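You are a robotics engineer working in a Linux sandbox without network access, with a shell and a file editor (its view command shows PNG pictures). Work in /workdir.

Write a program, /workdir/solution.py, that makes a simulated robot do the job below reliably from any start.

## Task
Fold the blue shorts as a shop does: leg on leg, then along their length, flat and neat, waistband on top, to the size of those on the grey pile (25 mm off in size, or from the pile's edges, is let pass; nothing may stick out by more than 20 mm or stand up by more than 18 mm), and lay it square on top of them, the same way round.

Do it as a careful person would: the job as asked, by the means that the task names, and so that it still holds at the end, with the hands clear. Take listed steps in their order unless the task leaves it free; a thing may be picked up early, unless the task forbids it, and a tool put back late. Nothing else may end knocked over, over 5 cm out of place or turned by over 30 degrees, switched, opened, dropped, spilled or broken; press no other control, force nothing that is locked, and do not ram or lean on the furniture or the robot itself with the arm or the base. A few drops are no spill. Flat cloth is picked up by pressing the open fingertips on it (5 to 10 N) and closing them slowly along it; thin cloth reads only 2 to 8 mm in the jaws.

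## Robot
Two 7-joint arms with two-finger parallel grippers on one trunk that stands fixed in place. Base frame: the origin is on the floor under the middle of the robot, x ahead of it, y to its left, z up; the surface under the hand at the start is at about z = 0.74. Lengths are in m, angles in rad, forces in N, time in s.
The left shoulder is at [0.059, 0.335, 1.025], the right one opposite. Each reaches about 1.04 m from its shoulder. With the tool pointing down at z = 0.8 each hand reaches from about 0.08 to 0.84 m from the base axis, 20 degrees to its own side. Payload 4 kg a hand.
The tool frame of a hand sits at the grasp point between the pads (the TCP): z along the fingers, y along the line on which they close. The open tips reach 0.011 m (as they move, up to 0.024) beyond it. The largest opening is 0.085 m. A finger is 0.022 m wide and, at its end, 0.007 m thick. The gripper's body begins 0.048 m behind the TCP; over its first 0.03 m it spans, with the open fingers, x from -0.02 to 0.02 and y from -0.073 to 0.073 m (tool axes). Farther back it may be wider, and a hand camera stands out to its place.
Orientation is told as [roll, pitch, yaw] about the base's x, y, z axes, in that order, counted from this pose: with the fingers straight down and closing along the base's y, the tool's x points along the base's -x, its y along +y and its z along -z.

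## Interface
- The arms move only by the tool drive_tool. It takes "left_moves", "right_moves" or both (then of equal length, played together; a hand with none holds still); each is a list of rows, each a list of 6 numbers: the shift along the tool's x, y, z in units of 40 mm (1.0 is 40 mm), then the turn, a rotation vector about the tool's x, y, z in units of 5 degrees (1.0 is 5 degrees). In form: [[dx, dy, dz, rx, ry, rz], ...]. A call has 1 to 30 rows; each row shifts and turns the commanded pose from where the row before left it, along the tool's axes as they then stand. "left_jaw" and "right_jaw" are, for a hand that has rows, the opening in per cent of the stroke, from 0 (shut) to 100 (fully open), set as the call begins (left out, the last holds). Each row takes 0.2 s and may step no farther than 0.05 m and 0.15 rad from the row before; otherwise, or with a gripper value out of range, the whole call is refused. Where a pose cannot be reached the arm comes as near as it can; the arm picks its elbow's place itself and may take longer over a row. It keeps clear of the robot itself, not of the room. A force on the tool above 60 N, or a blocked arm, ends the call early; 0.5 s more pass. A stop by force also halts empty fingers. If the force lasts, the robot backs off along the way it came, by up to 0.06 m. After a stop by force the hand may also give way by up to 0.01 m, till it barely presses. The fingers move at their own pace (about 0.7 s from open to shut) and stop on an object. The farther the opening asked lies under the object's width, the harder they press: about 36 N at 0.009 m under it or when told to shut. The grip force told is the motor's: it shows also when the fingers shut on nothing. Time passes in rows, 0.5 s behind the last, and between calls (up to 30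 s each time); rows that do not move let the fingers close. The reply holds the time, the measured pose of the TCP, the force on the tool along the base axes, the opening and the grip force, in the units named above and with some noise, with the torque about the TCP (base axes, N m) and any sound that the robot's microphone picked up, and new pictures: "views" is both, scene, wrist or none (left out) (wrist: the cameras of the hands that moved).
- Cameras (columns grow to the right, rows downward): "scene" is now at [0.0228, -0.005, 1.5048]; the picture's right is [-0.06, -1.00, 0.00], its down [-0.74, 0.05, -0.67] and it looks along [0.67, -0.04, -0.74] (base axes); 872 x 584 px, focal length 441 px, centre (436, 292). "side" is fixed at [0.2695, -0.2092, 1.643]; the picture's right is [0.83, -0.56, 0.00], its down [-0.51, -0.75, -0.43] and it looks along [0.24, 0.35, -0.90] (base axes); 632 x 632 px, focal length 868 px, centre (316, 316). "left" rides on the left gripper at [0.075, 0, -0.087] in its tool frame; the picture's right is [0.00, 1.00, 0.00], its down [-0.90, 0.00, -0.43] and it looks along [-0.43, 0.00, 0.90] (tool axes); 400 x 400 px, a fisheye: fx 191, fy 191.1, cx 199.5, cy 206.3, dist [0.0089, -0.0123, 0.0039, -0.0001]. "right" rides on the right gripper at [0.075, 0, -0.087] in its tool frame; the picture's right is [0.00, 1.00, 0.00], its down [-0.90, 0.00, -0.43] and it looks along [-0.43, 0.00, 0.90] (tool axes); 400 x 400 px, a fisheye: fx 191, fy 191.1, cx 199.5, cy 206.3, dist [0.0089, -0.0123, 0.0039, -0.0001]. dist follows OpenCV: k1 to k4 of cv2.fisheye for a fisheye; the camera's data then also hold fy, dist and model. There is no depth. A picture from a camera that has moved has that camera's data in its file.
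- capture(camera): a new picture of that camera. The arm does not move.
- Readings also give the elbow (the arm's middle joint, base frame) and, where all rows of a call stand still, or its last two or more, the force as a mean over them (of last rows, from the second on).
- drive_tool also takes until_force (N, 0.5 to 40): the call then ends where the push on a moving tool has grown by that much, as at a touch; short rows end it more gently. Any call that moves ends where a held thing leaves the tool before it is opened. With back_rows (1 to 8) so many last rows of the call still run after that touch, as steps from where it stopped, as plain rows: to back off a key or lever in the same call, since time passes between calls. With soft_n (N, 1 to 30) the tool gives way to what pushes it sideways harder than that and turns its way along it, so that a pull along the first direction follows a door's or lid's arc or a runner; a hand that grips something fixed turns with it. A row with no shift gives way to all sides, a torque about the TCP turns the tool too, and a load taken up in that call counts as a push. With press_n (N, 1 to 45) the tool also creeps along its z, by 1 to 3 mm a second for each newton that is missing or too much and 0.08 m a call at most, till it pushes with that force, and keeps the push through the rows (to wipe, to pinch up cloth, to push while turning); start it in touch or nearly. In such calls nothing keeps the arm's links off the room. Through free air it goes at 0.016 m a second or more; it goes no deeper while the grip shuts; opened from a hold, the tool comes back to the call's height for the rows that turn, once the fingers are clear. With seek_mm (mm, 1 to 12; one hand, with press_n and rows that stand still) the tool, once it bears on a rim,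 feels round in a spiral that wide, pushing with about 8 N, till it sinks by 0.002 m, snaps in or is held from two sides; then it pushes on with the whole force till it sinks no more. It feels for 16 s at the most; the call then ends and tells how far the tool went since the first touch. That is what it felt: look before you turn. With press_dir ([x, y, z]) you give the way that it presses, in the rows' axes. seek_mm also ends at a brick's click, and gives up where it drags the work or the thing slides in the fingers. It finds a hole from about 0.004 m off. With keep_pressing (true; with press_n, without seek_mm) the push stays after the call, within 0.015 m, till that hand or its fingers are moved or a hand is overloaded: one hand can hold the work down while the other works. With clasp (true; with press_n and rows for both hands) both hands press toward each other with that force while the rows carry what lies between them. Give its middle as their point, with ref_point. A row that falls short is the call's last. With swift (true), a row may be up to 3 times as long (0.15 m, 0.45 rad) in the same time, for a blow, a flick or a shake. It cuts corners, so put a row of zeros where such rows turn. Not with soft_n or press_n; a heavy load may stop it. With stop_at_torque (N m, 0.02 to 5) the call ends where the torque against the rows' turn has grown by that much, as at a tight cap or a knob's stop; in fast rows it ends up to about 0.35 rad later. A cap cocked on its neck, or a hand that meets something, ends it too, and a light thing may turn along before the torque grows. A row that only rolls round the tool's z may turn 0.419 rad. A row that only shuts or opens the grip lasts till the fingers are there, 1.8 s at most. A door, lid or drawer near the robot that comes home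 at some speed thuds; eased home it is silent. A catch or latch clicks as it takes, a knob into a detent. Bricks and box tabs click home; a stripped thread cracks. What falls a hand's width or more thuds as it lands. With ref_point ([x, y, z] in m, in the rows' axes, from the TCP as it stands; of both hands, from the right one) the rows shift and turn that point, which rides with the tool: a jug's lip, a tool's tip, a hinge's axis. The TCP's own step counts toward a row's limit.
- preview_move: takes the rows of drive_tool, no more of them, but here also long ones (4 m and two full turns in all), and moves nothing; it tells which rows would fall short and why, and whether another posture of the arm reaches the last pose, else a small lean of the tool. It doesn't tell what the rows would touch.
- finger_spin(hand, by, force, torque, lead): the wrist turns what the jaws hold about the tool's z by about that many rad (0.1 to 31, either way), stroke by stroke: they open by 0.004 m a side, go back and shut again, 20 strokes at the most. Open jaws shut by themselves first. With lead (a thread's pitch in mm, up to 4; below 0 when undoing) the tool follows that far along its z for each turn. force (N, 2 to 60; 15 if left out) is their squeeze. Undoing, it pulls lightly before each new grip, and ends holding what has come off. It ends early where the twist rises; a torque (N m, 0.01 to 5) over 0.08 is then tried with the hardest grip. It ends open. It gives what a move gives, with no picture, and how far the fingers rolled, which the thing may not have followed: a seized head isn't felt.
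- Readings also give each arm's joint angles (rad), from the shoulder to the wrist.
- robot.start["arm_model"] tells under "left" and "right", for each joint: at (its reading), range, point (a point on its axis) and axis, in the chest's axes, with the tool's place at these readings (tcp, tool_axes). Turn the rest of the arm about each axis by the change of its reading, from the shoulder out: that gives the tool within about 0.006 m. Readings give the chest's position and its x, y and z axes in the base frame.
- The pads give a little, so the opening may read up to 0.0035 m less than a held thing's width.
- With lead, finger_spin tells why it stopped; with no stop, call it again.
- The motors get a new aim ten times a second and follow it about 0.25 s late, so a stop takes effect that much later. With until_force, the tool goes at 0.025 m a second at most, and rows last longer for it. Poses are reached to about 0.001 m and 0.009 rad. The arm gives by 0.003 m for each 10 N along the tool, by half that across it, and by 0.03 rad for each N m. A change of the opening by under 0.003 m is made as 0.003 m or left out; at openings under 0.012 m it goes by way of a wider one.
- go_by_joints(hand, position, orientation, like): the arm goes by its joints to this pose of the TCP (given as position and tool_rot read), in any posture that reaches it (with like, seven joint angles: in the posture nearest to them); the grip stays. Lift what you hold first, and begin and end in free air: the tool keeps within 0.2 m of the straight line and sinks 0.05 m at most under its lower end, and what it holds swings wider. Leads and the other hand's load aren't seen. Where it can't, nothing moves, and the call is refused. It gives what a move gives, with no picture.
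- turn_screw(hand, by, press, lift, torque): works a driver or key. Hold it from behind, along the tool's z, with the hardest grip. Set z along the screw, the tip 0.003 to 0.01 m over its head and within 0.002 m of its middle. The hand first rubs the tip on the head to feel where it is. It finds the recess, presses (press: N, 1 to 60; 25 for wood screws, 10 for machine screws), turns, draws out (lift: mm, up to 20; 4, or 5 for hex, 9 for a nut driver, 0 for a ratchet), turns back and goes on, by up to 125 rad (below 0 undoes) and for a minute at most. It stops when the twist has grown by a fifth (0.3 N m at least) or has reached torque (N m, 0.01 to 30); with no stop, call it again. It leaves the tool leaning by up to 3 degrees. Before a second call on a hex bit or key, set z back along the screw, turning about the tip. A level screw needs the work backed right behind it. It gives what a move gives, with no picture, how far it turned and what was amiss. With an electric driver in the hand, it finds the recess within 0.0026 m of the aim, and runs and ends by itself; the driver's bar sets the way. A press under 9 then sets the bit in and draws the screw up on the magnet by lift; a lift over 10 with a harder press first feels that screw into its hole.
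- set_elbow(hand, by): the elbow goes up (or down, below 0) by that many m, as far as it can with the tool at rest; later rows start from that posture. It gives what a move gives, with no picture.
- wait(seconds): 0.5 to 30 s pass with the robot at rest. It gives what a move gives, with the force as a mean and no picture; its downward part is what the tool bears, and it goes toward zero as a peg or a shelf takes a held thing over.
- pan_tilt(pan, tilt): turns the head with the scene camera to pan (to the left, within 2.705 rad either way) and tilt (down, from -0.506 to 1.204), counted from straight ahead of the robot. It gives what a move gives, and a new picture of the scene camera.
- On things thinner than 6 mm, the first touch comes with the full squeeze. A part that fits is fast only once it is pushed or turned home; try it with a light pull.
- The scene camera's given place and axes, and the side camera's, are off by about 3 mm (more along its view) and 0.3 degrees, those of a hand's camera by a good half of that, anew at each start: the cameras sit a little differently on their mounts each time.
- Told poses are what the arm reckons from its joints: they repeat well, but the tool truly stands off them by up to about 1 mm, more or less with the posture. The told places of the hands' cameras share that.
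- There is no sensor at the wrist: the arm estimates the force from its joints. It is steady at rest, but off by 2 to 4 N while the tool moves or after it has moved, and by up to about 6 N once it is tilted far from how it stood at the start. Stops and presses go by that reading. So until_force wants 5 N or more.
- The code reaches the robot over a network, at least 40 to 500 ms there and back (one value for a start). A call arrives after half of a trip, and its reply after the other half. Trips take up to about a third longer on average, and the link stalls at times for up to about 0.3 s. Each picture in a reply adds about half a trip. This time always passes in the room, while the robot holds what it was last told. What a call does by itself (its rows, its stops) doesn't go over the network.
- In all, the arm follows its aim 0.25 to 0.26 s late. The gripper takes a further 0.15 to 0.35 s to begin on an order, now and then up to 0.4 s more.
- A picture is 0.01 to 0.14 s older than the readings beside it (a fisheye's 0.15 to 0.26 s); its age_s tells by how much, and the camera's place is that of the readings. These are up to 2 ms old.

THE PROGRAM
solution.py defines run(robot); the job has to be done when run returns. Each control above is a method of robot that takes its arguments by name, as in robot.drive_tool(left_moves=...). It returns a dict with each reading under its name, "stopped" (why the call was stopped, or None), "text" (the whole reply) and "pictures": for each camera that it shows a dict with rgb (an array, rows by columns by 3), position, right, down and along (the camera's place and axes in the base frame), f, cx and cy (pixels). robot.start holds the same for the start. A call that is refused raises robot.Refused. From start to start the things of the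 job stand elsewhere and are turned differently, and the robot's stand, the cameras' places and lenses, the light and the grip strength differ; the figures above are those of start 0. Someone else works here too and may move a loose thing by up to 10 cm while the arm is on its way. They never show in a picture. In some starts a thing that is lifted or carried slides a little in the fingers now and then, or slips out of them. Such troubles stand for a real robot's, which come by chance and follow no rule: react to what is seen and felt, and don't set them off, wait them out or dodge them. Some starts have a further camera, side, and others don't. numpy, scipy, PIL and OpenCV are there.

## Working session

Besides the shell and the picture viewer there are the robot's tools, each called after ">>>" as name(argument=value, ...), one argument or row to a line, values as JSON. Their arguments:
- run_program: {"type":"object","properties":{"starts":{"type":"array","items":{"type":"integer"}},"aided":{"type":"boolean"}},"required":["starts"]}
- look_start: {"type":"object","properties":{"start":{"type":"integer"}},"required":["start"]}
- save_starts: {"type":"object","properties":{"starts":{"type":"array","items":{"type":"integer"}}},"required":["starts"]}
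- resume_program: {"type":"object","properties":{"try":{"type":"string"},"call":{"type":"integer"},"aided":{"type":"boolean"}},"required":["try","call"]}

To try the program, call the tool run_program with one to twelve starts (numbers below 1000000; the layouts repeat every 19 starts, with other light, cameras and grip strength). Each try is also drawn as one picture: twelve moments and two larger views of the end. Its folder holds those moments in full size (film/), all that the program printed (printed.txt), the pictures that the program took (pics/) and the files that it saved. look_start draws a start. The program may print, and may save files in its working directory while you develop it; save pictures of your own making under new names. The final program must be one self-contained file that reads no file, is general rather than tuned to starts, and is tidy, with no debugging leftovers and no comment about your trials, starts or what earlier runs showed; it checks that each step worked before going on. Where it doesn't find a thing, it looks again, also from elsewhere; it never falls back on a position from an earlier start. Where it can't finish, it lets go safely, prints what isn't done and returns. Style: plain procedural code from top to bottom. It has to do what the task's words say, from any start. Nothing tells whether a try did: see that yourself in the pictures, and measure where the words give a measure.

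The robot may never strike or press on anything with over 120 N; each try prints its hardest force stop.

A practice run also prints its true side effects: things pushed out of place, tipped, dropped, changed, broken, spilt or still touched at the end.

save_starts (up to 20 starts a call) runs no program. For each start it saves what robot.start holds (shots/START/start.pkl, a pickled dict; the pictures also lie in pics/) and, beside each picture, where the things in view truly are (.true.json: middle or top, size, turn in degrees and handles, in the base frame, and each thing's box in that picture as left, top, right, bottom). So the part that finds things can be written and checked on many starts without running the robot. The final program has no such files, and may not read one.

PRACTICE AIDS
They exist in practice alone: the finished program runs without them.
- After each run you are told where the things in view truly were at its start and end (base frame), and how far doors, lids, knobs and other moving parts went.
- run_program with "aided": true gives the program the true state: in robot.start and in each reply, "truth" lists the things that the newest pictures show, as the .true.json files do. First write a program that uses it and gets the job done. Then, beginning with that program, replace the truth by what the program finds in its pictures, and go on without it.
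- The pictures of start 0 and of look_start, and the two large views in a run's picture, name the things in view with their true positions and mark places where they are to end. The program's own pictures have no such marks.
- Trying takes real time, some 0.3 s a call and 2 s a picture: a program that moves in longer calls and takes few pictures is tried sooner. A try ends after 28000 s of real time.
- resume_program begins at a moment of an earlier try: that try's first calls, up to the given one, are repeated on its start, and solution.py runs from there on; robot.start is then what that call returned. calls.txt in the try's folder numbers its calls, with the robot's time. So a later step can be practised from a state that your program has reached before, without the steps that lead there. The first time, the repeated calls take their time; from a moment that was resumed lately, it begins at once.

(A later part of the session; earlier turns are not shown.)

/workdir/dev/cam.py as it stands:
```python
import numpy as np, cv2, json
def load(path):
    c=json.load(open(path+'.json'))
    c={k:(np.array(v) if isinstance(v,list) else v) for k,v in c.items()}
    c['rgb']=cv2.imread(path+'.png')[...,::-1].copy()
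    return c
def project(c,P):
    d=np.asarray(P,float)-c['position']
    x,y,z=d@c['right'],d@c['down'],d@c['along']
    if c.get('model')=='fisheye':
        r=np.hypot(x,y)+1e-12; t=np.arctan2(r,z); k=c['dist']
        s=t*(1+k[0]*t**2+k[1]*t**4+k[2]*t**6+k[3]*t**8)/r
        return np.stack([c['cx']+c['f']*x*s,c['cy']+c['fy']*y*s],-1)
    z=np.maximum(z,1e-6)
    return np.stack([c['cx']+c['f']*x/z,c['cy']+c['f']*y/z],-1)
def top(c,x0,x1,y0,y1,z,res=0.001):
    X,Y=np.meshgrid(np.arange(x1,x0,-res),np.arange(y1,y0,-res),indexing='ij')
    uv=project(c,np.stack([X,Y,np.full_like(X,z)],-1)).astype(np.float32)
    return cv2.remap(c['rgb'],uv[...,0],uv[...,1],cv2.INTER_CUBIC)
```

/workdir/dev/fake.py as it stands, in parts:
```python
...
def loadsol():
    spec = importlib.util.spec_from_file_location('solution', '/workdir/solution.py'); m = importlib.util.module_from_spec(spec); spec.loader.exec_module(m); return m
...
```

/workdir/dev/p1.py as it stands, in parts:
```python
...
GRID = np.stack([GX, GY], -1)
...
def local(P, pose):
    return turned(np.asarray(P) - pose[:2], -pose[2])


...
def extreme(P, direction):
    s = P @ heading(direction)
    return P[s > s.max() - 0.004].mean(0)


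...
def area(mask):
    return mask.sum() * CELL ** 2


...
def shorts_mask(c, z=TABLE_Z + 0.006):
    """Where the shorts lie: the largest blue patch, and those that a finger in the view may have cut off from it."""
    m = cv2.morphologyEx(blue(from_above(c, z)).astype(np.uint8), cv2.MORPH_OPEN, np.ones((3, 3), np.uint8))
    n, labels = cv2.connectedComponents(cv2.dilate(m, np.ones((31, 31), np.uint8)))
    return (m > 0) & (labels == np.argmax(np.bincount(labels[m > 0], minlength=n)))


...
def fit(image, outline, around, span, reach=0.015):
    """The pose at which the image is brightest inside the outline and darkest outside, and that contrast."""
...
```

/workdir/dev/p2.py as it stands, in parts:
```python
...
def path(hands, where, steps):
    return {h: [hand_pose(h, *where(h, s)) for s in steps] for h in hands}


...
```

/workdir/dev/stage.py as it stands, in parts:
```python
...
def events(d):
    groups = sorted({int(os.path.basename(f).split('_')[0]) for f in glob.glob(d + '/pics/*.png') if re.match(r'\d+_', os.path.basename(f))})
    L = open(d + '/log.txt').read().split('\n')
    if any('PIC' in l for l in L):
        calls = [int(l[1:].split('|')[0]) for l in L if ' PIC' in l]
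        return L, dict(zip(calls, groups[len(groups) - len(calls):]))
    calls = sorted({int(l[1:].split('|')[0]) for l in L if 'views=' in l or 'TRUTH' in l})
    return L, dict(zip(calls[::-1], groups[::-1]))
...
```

View /workdir/dev/v.png

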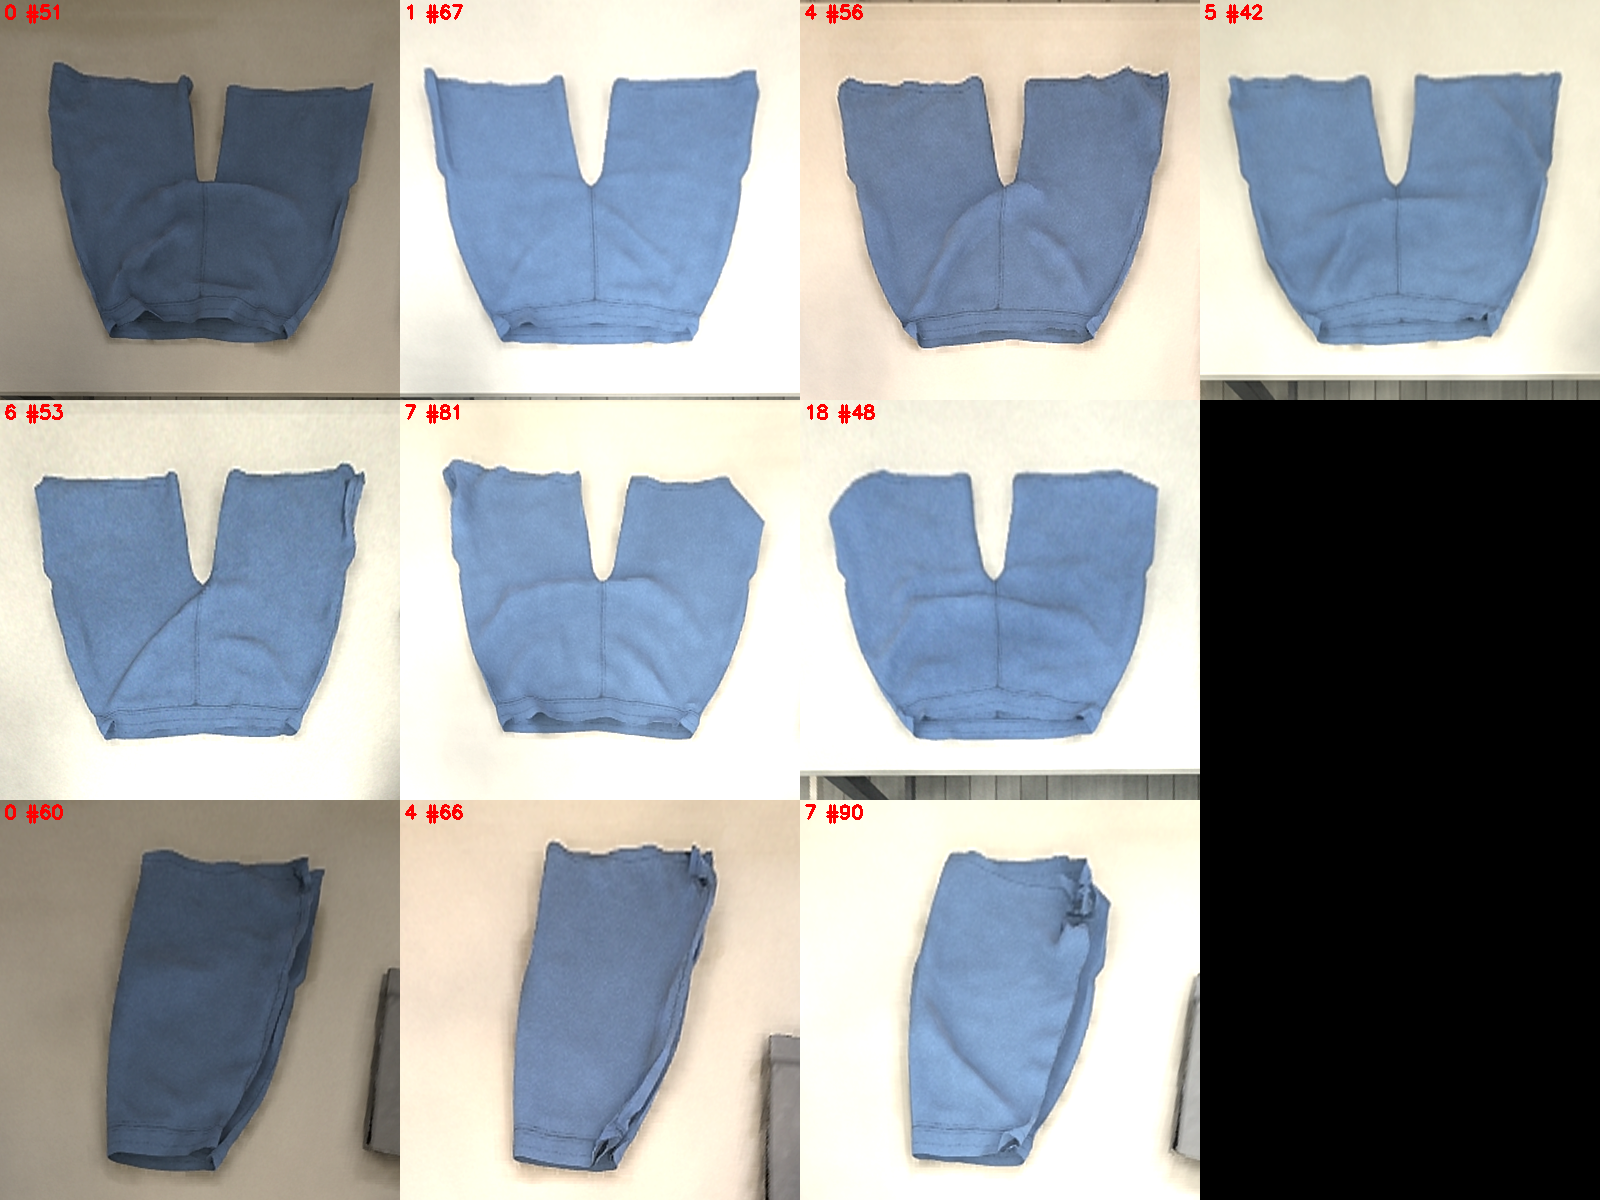

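```bash
cd /workdir; grep -n -i -B6 -A3 "force on\|60 N" runs/013_start*/log.txt | grep -v -E "TRUTH|PIC" | cut -c1-330 | head -40; for d in runs/013_start*; do echo "== $d"; grep -E "STATE|LOST|tip " $d/log.txt | cut -c1-130; done
```

```text
runs/013_start6/log.txt-109-[68|164.2|1276]   drive 5 views=wrist right_j=47 swift=True  ('r', [0.366, 0.33, 0.854, 0.359, 0.624, 1.049], [-0.7, -0.6, 0.8], 0.0399, [1.2, 0.1, -0.7])
runs/013_start6/log.txt-110-[68|164.2|1276] pinch ('right', [0.36, 0.349], [0.429, 0.344])
runs/013_start6/log.txt-111-[69|165.8|1290]   drive 4   ('r', [0.435, 0.326, 0.769, 0.359, 0.624, 1.049], [-0.1, 0.5, 6.7], 0.0399, [1.1, 0.1, -0.6])
runs/013_start6/log.txt-112-[70|167.0|1300]   drive 2 press_n=7  ('r', [0.439, 0.323, 0.766, 0.365, 0.626, 1.045], [-0.2, -0.9, 8.1], 0.0399, [1.1, 0.1, -0.6])
runs/013_start6/log.txt-113-[71|172.7|1351]   drive 1 press_n=7 right_j=0  ('r', [0.441, 0.324, 0.767, 0.368, 0.626, 1.044], [0.9, -1.1, 9.6], 0.0041, [1.1, 0.1, -0.6])
runs/013_start6/log.txt-114-[72|179.6|1412]   drive 30   ('l', [0.748, -0.108, 0.776, 0.602, -0.033, 0.552], [-29.0, -6.4, 2.1], 0.0024, [0.5, -0.5, -1.9]) ('r', [0.4, -0.216, 0.806, 0.046, 0.077, -1.137], [28.1, 8.5, -0.2], 0.0027, [-0.3, -0.8, -2.3])
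runs/013_start6/log.txt:115:[73|180.8|1429]   drive 1 left_ja=47 right_j=47 stopped in row 1 (right hand): the force on the tool passed its limit at 60 N (the readings are from after the stop); the commanded pose is now the measured one ('l', [0.753, -0.103, 0.781, 0.622, -0.016, 0.569], [0.4, 1.9, 1.3], 0.0405, [0.5, -0.5, -1.9
runs/013_start6/log.txt-116-[74|182.6|1444]   drive 5   ('l', [0.727, -0.148, 0.863, 0.622, -0.016, 0.569], [0.6, 1.0, -0.7], 0.0405, [0.6, -0.5, -1.8]) ('r', [0.363, -0.254, 0.894, 0.033, 0.059, -1.148], [0.3, -1.4, 0.1], 0.0216, [-0.7, -1.2, -2.0])
runs/013_start6/log.txt-117-[75|186.7|1454]   drive 10 swift=True  ('l', [0.38, 0.57, 1.08, 0.0, 0.0, 0.0], [-0.4, 0.3, -1.8], 0.0405, [-1.4, -1.3, 0.2]) ('r', [0.38, -0.57, 1.08, 0.0, 0.0, 0.0], [-0.4, -1.7, 1.7], 0.0216, [-1.4, -1.8, -0.2])
== runs/013_start0
[6| 19.5|  24] STATE False 0.046 [0.637, -0.051, -0.75] 0.396
[13| 35.9| 165] tip [0.5, 0.197] 0.286
[23| 56.3| 366] tip [0.416, -0.041] 0.527
[35| 83.8| 607] STATE True 0.115 [0.651, 0.13, 0.031] 0.522
[47|110.8| 807] STATE True 0.167 [0.782, 0.115, 0.059] 0.996
[58|140.6|1065] LOST the shorts do not lie flat
[62|146.9|1092] STATE False 0.181 [0.782, 0.075, -0.008] 0.607
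[69|169.4|1264] tip [0.425, -0.035] 0.52
[79|191.1|1432] tip [0.445, -0.061] 0.544
[91|213.4|1624] STATE True 0.157 [0.732, 0.008, -0.25] 0.996
== runs/013_start10
[6| 20.7|  25] STATE False 0.052 [0.842, -0.23, -0.719] 0.392
[13| 42.2| 213] tip [0.695, 0.064] 0.333
[23| 61.8| 404] tip [0.639, -0.065] 0.46
[33| 81.6| 559] tip [0.668, -0.188] 0.583
[45|103.7| 736] STATE True 0.11 [0.719, -0.158, -0.61] 0.763
[57|129.8| 960] STATE True 0.136 [0.87, -0.102, -0.467] 0.584
[58|132.9| 965] LOST the shorts have been moved
[62|138.5| 973] STATE False 0.136 [0.87, -0.102, -0.467] 0.583
[69|154.8|1077] tip [0.698, -0.086] 0.482
[79|178.2|1265] tip [0.698, -0.114] 0.51
[91|200.1|1423] STATE True 0.144 [0.89, 0.169, -0.513] 0.462
[92|203.2|1428] LOST the shorts have been moved
[96|209.6|1438] STATE False 0.144 [0.889, 0.169, -0.518] 0.463
[103|231.3|1586] tip [0.68, -0.2] 0.595
== runs/013_start11
[6| 18.7|  24] STATE False 0.048 [0.716, -0.169, -0.619] 0.39
[13| 35.5| 169] tip [0.536, 0.057] 0.343
[23| 60.0| 396] tip [0.637, -0.173] 0.578
[35| 85.1| 583] STATE True 0.161 [0.818, 0.054, 0.133] 0.955
[36| 88.0| 587] LOST the shorts have been moved
[40| 93.0| 594] STATE False 0.161 [0.818, 0.054, 0.131] 0.954
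[41| 95.9| 598] LOST the shorts have been moved
[45|100.5| 605] STATE False 0.161 [0.818, 0.054, 0.134] 0.956
[46|103.4| 609] LOST the shorts have been moved
[50|109.1| 617] STATE False 0.161 [0.818, 0.053, 0.131] 0.956
[51|112.6| 622] LOST the shorts have been moved
[55|117.7| 630] STATE False 0.161 [0.817, 0.054, 0.135] 0.954
[56|121.2| 635] LOST the shorts have been moved
[60|125.6| 642] STATE False 0.161 [0.817, 0.055, 0.137] 0.952
[61|128.5| 646] LOST the shorts have been moved
[65|132.9| 653] STATE False 0.161 [0.817, 0.054, 0.133] 0.956
[66|135.8| 658] LOST the shorts have been moved
[70|140.2| 665] STATE False 0.161 [0.818, 0.054, 0.133] 0.955
[71|143.7| 669] LOST the shorts have been moved
== runs/013_start13
[6| 20.4|  25] STATE False 0.048 [0.732, 0.435, 0.076] 0.325
[13| 38.1| 176] tip [0.491, 0.507] 0.331
[23| 64.8| 423] tip [0.565, 0.225] 0.616
[36| 98.7| 634] STATE True 0.176 [0.783, 0.48, 0.071] 0.722
[37|103.7| 641] LOST the shorts have been moved
[41|111.1| 652] STATE False 0.176 [0.783, 0.48, 0.072] 0.721
[48|127.8| 779] tip [0.493, 0.293] 0.545
[58|148.2| 949] tip [0.581, 0.209] 0.634
[70|179.7|1144] STATE True 0.17 [0.8, 0.443, -0.009] 0.98
[74|192.8|1217] LOST out of reach
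[79|203.9|1263] STATE False 0.166 [0.807, 0.455, 0.045] 0.984
[80|207.9|1270] LOST the shorts have been moved
[84|214.9|1281] STATE False 0.166 [0.807, 0.455, 0.045] 0.985
[85|219.0|1287] LOST the shorts have been moved
== runs/013_start16
[6| 20.5|  25] STATE False 0.051 [0.734, -0.296, -0.248] 0.341
[13| 37.1| 174] tip [0.522, 0.047] 0.363
[23| 60.2| 380] tip [0.492, -0.161] 0.57
[35| 85.2| 576] STATE True 0.16 [0.765, 0.086, 0.107] 0.801
[46|113.6| 800] LOST the shorts do not lie flat
[50|120.8| 838] STATE False 0.189 [0.8, 0.131, 0.22] 0.699
[57|137.4| 974] tip [0.491, -0.143] 0.552
[62|149.9|1065] LOST stopped in row 5 (right hand): the held thing left the tool; the commanded pose is now the measured one
[68|162.2|1116] STATE False 0.079 [0.664, 0.093, -0.155] 0.555
[75|183.6|1298] tip [0.359, -0.049] 0.479
[85|207.5|1488] tip [0.466, -0.149] 0.559
== runs/013_start18
[6| 20.5|  25] STATE False 0.051 [0.715, -0.08, -0.506] 0.391
[13| 42.2| 219] tip [0.564, 0.101] 0.373
[23| 67.9| 447] tip [0.524, -0.11] 0.585
[35| 97.5| 638] STATE True 0.136 [0.694, -0.061, -0.32] 0.493
[47|125.0| 827] STATE True 0.091 [0.729, 0.009, -0.129] 0.516
[59|150.7|1039] STATE True 0.123 [0.641, -0.09, -0.442] 0.63
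[72|181.9|1245] STATE True 0.082 [0.62, 0.048, 0.173] 0.516
[79|200.7|1379] tip [0.556, -0.027] 0.501
[89|222.3|1569] tip [0.525, -0.067] 0.541
== runs/013_start3
[6| 21.5|  24] STATE False 0.051 [0.685, -0.229, -0.676] 0.386
[13| 41.1| 209] tip [0.512, 0.105] 0.296
[23| 66.7| 468] tip [0.491, 0.077] 0.323
[33| 88.7| 642] tip [0.519, -0.169] 0.57
[45|119.0| 895] STATE True 0.17 [0.763, -0.04, 0.116] 0.997
[81|221.0|1592] LOST the fingers shut on nothing
== runs/013_start4
[6| 19.8|  24] STATE False 0.045 [0.646, 0.013, -0.095] 0.32
[13| 42.1| 227] tip [0.455, 0.103] 0.33
[23| 64.3| 430] tip [0.471, -0.141] 0.573
[35| 90.9| 630] STATE True 0.135 [0.685, -0.03, -0.195] 0.471
[47|121.9| 857] STATE True 0.163 [0.744, 0.043, 0.024] 0.999
[58|152.4|1122] LOST the shorts do not lie flat
[62|159.1|1149] STATE False 0.19 [0.685, 0.131, 0.098] 0.635
[69|182.5|1314] tip [0.443, -0.161] 0.595
[81|205.8|1478] STATE True 0.124 [0.783, -0.109, 0.36] 0.441
== runs/013_start6
[6| 19.9|  26] STATE False 0.048 [0.574, -0.296, 0.093] 0.337
[13| 41.1| 212] tip [0.518, 0.127] 0.295
[23| 61.8| 435] tip [0.435, 0.043] 0.379
[33| 84.3| 615] tip [0.518, -0.137] 0.558
[45|110.9| 827] STATE True 0.133 [0.681, -0.09, -0.26] 0.509
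[57|138.3|1066] STATE True 0.169 [0.771, 0.015, 0.004] 0.99
[82|208.9|1637] LOST stopped in row 13 (left hand): the held thing left the tool; the commanded pose is now the measured one
== runs/013_start7
[6| 20.2|  26] STATE False 0.048 [0.659, -0.058, -0.639] 0.4
[13| 42.9| 240] tip [0.481, 0.101] 0.343
[23| 65.2| 448] tip [0.557, -0.147] 0.596
[28| 79.3| 557] LOST stopped in row 8 (right hand): the held thing left the tool; the commanded pose is now the measured one
[34| 90.8| 625] STATE False 0.08 [0.746, 0.075, -0.103] 0.462
[41|110.2| 771] tip [0.615, -0.077] 0.538
[51|133.4| 985] tip [0.525, -0.116] 0.562
[64|162.2|1152] STATE True 0.174 [0.773, 0.047, 0.009] 0.999
[75|188.2|1366] LOST out of reach
[80|199.4|1398] STATE False 0.221 [0.813, 0.096, -0.031] 0.988
[96|243.3|1765] LOST out of reach
== runs/013_start8
[6| 21.7|  25] STATE False 0.047 [0.653, 0.291, 0.203] 0.322
[13| 39.6| 184] tip [0.437, 0.239] 0.306
[23| 67.0| 389] tip [0.575, -0.076] 0.619
[36| 98.8| 579] STATE True 0.171 [0.774, 0.149, 0.035] 0.945
== runs/013_start9
[6| 21.9|  25] STATE False 0.048 [0.733, 0.186, 0.566] 0.318
[13| 38.6| 184] tip [0.45, 0.472] 0.29
[23| 61.1| 402] tip [0.373, 0.355] 0.421
[33| 81.8| 582] tip [0.434, 0.156] 0.605
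[46|113.6| 772] STATE True 0.183 [0.814, 0.35, -0.021] 0.997
[54|139.6| 999] LOST the shorts do not lie flat
[59|153.2|1037] STATE False 0.166 [0.782, 0.316, -0.014] 0.58
[66|171.4|1144] tip [0.445, 0.18] 0.58
[78|197.2|1328] STATE True 0.167 [0.751, 0.309, -0.17] 0.998
[82|207.9|1369] LOST out of reach
[86|216.5|1411] STATE False 0.166 [0.754, 0.312, -0.157] 0.991
[87|220.9|1416] LOST the shorts have been moved
```

```bash
cd /workdir; cat > dev/t_flat.py <<'E'
import sys, glob, re; sys.path.insert(0,'/workdir/dev')
from fake import loadsol
from stage import events
from cam import load
import numpy as np, os
m=loadsol()
run, tag = sys.argv[1:3]
for d in sorted(glob.glob('runs/%s_start*'%run)):
    L,ev=events(d)
    for l in L:
        if re.search(tag,l):
            n=int(l[1:].split('|')[0]); k=max(k for k in ev if k<=n and os.path.exists('%s/pics/%03d_scene.png'%(d,ev[k])))
            mask=m.shorts_mask(load('%s/pics/%03d_scene'%(d,ev[k])))
            pose,c=m.fit(mask,m.FLAT if 'waist' in tag else m.HALF,0,20); P=m.local(m.GRID[mask],pose); out=[]
            for s in ((1,-1) if 'waist' in tag else (-1,)):
                Q=P[s*P[:,1]>0]
                cs=[m.extreme(Q,s*a) for a in (0.85,-0.7)]
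                fill=[(np.linalg.norm(Q-p,axis=1)<0.045).sum()*m.CELL**2/(np.pi*0.045**2) for p in cs]
                out.append((np.round(cs,3).tolist(),np.round(fill,2).tolist(),round(np.linalg.norm(cs[0]-cs[1]),3)))
            print(d[5:],np.round(pose,3),round(c.mean(),2),round(m.area(mask),3),*out)
E
python3 dev/t_flat.py 009 "STATE waist"; python3 dev/t_flat.py 009 "HALF"
```

```text
009_start0 [0.364 0.081 0.006] 0.78 0.208 ([[0.484, 0.264], [0.458, 0.031]], [0.27, 0.22], np.float64(0.235)) ([[0.442, -0.296], [0.443, -0.049]], [0.22, 0.3], np.float64(0.247))
009_start1 [0.36  0.054 0.035] 0.81 0.221 ([[0.487, 0.288], [0.468, 0.052]], [0.21, 0.26], np.float64(0.237)) ([[0.466, -0.295], [0.458, -0.052]], [0.28, 0.34], np.float64(0.243))
009_start18 [0.426 0.084 0.049] 0.8 0.223 ([[0.441, 0.266], [0.466, 0.045]], [0.51, 0.32], np.float64(0.222)) ([[0.43, -0.289], [0.459, -0.049]], [0.38, 0.34], np.float64(0.242))
009_start4 [ 0.374  0.058 -0.051] 0.79 0.216 ([[0.437, 0.292], [0.453, 0.058]], [0.34, 0.29], np.float64(0.234)) ([[0.478, -0.279], [0.453, -0.04]], [0.25, 0.35], np.float64(0.24))
009_start5 [ 0.436 -0.021  0.093] 0.8 0.219 ([[0.484, 0.278], [0.463, 0.043]], [0.27, 0.31], np.float64(0.235)) ([[0.438, -0.303], [0.454, -0.055]], [0.25, 0.29], np.float64(0.248))
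009_start6 [ 0.372  0.032 -0.04 ] 0.8 0.218 ([[0.433, 0.29], [0.457, 0.054]], [0.36, 0.29], np.float64(0.237)) ([[0.469, -0.282], [0.465, -0.053]], [0.33, 0.33], np.float64(0.23))
009_start7 [ 0.354  0.052 -0.023] 0.79 0.21 ([[0.466, 0.279], [0.457, 0.051]], [0.34, 0.3], np.float64(0.229)) ([[0.414, -0.253], [0.45, -0.052]], [0.52, 0.34], np.float64(0.205))
009_start0 [ 0.368  0.093 -0.014] 0.93 0.11 ([[0.432, -0.304], [0.456, -0.048]], [0.32, 0.33], np.float64(0.257))
009_start1 [ 0.366  0.086 -0.008] 0.57 0.148 ([[0.439, -0.302], [0.436, -0.001]], [0.3, 0.21], np.float64(0.301))
009_start18 [0.487 0.068 0.271] 0.54 0.091 ([[0.368, -0.26], [0.436, -0.072]], [0.46, 0.47], np.float64(0.2))
009_start4 [0.393 0.032 0.023] 0.83 0.104 ([[0.434, -0.292], [0.45, -0.061]], [0.3, 0.26], np.float64(0.232))
009_start5 [ 0.445  0.06  -0.155] 0.7 0.143 ([[0.439, -0.296], [0.451, -0.002]], [0.26, 0.17], np.float64(0.294))
009_start6 [ 0.378 -0.044  0.463] 0.42 0.084 ([[0.429, -0.228], [0.437, -0.048]], [0.39, 0.36], np.float64(0.18))
009_start7 [0.35  0.061 0.004] 0.9 0.108 ([[0.44, -0.259], [0.448, -0.06]], [0.36, 0.39], np.float64(0.199))
```

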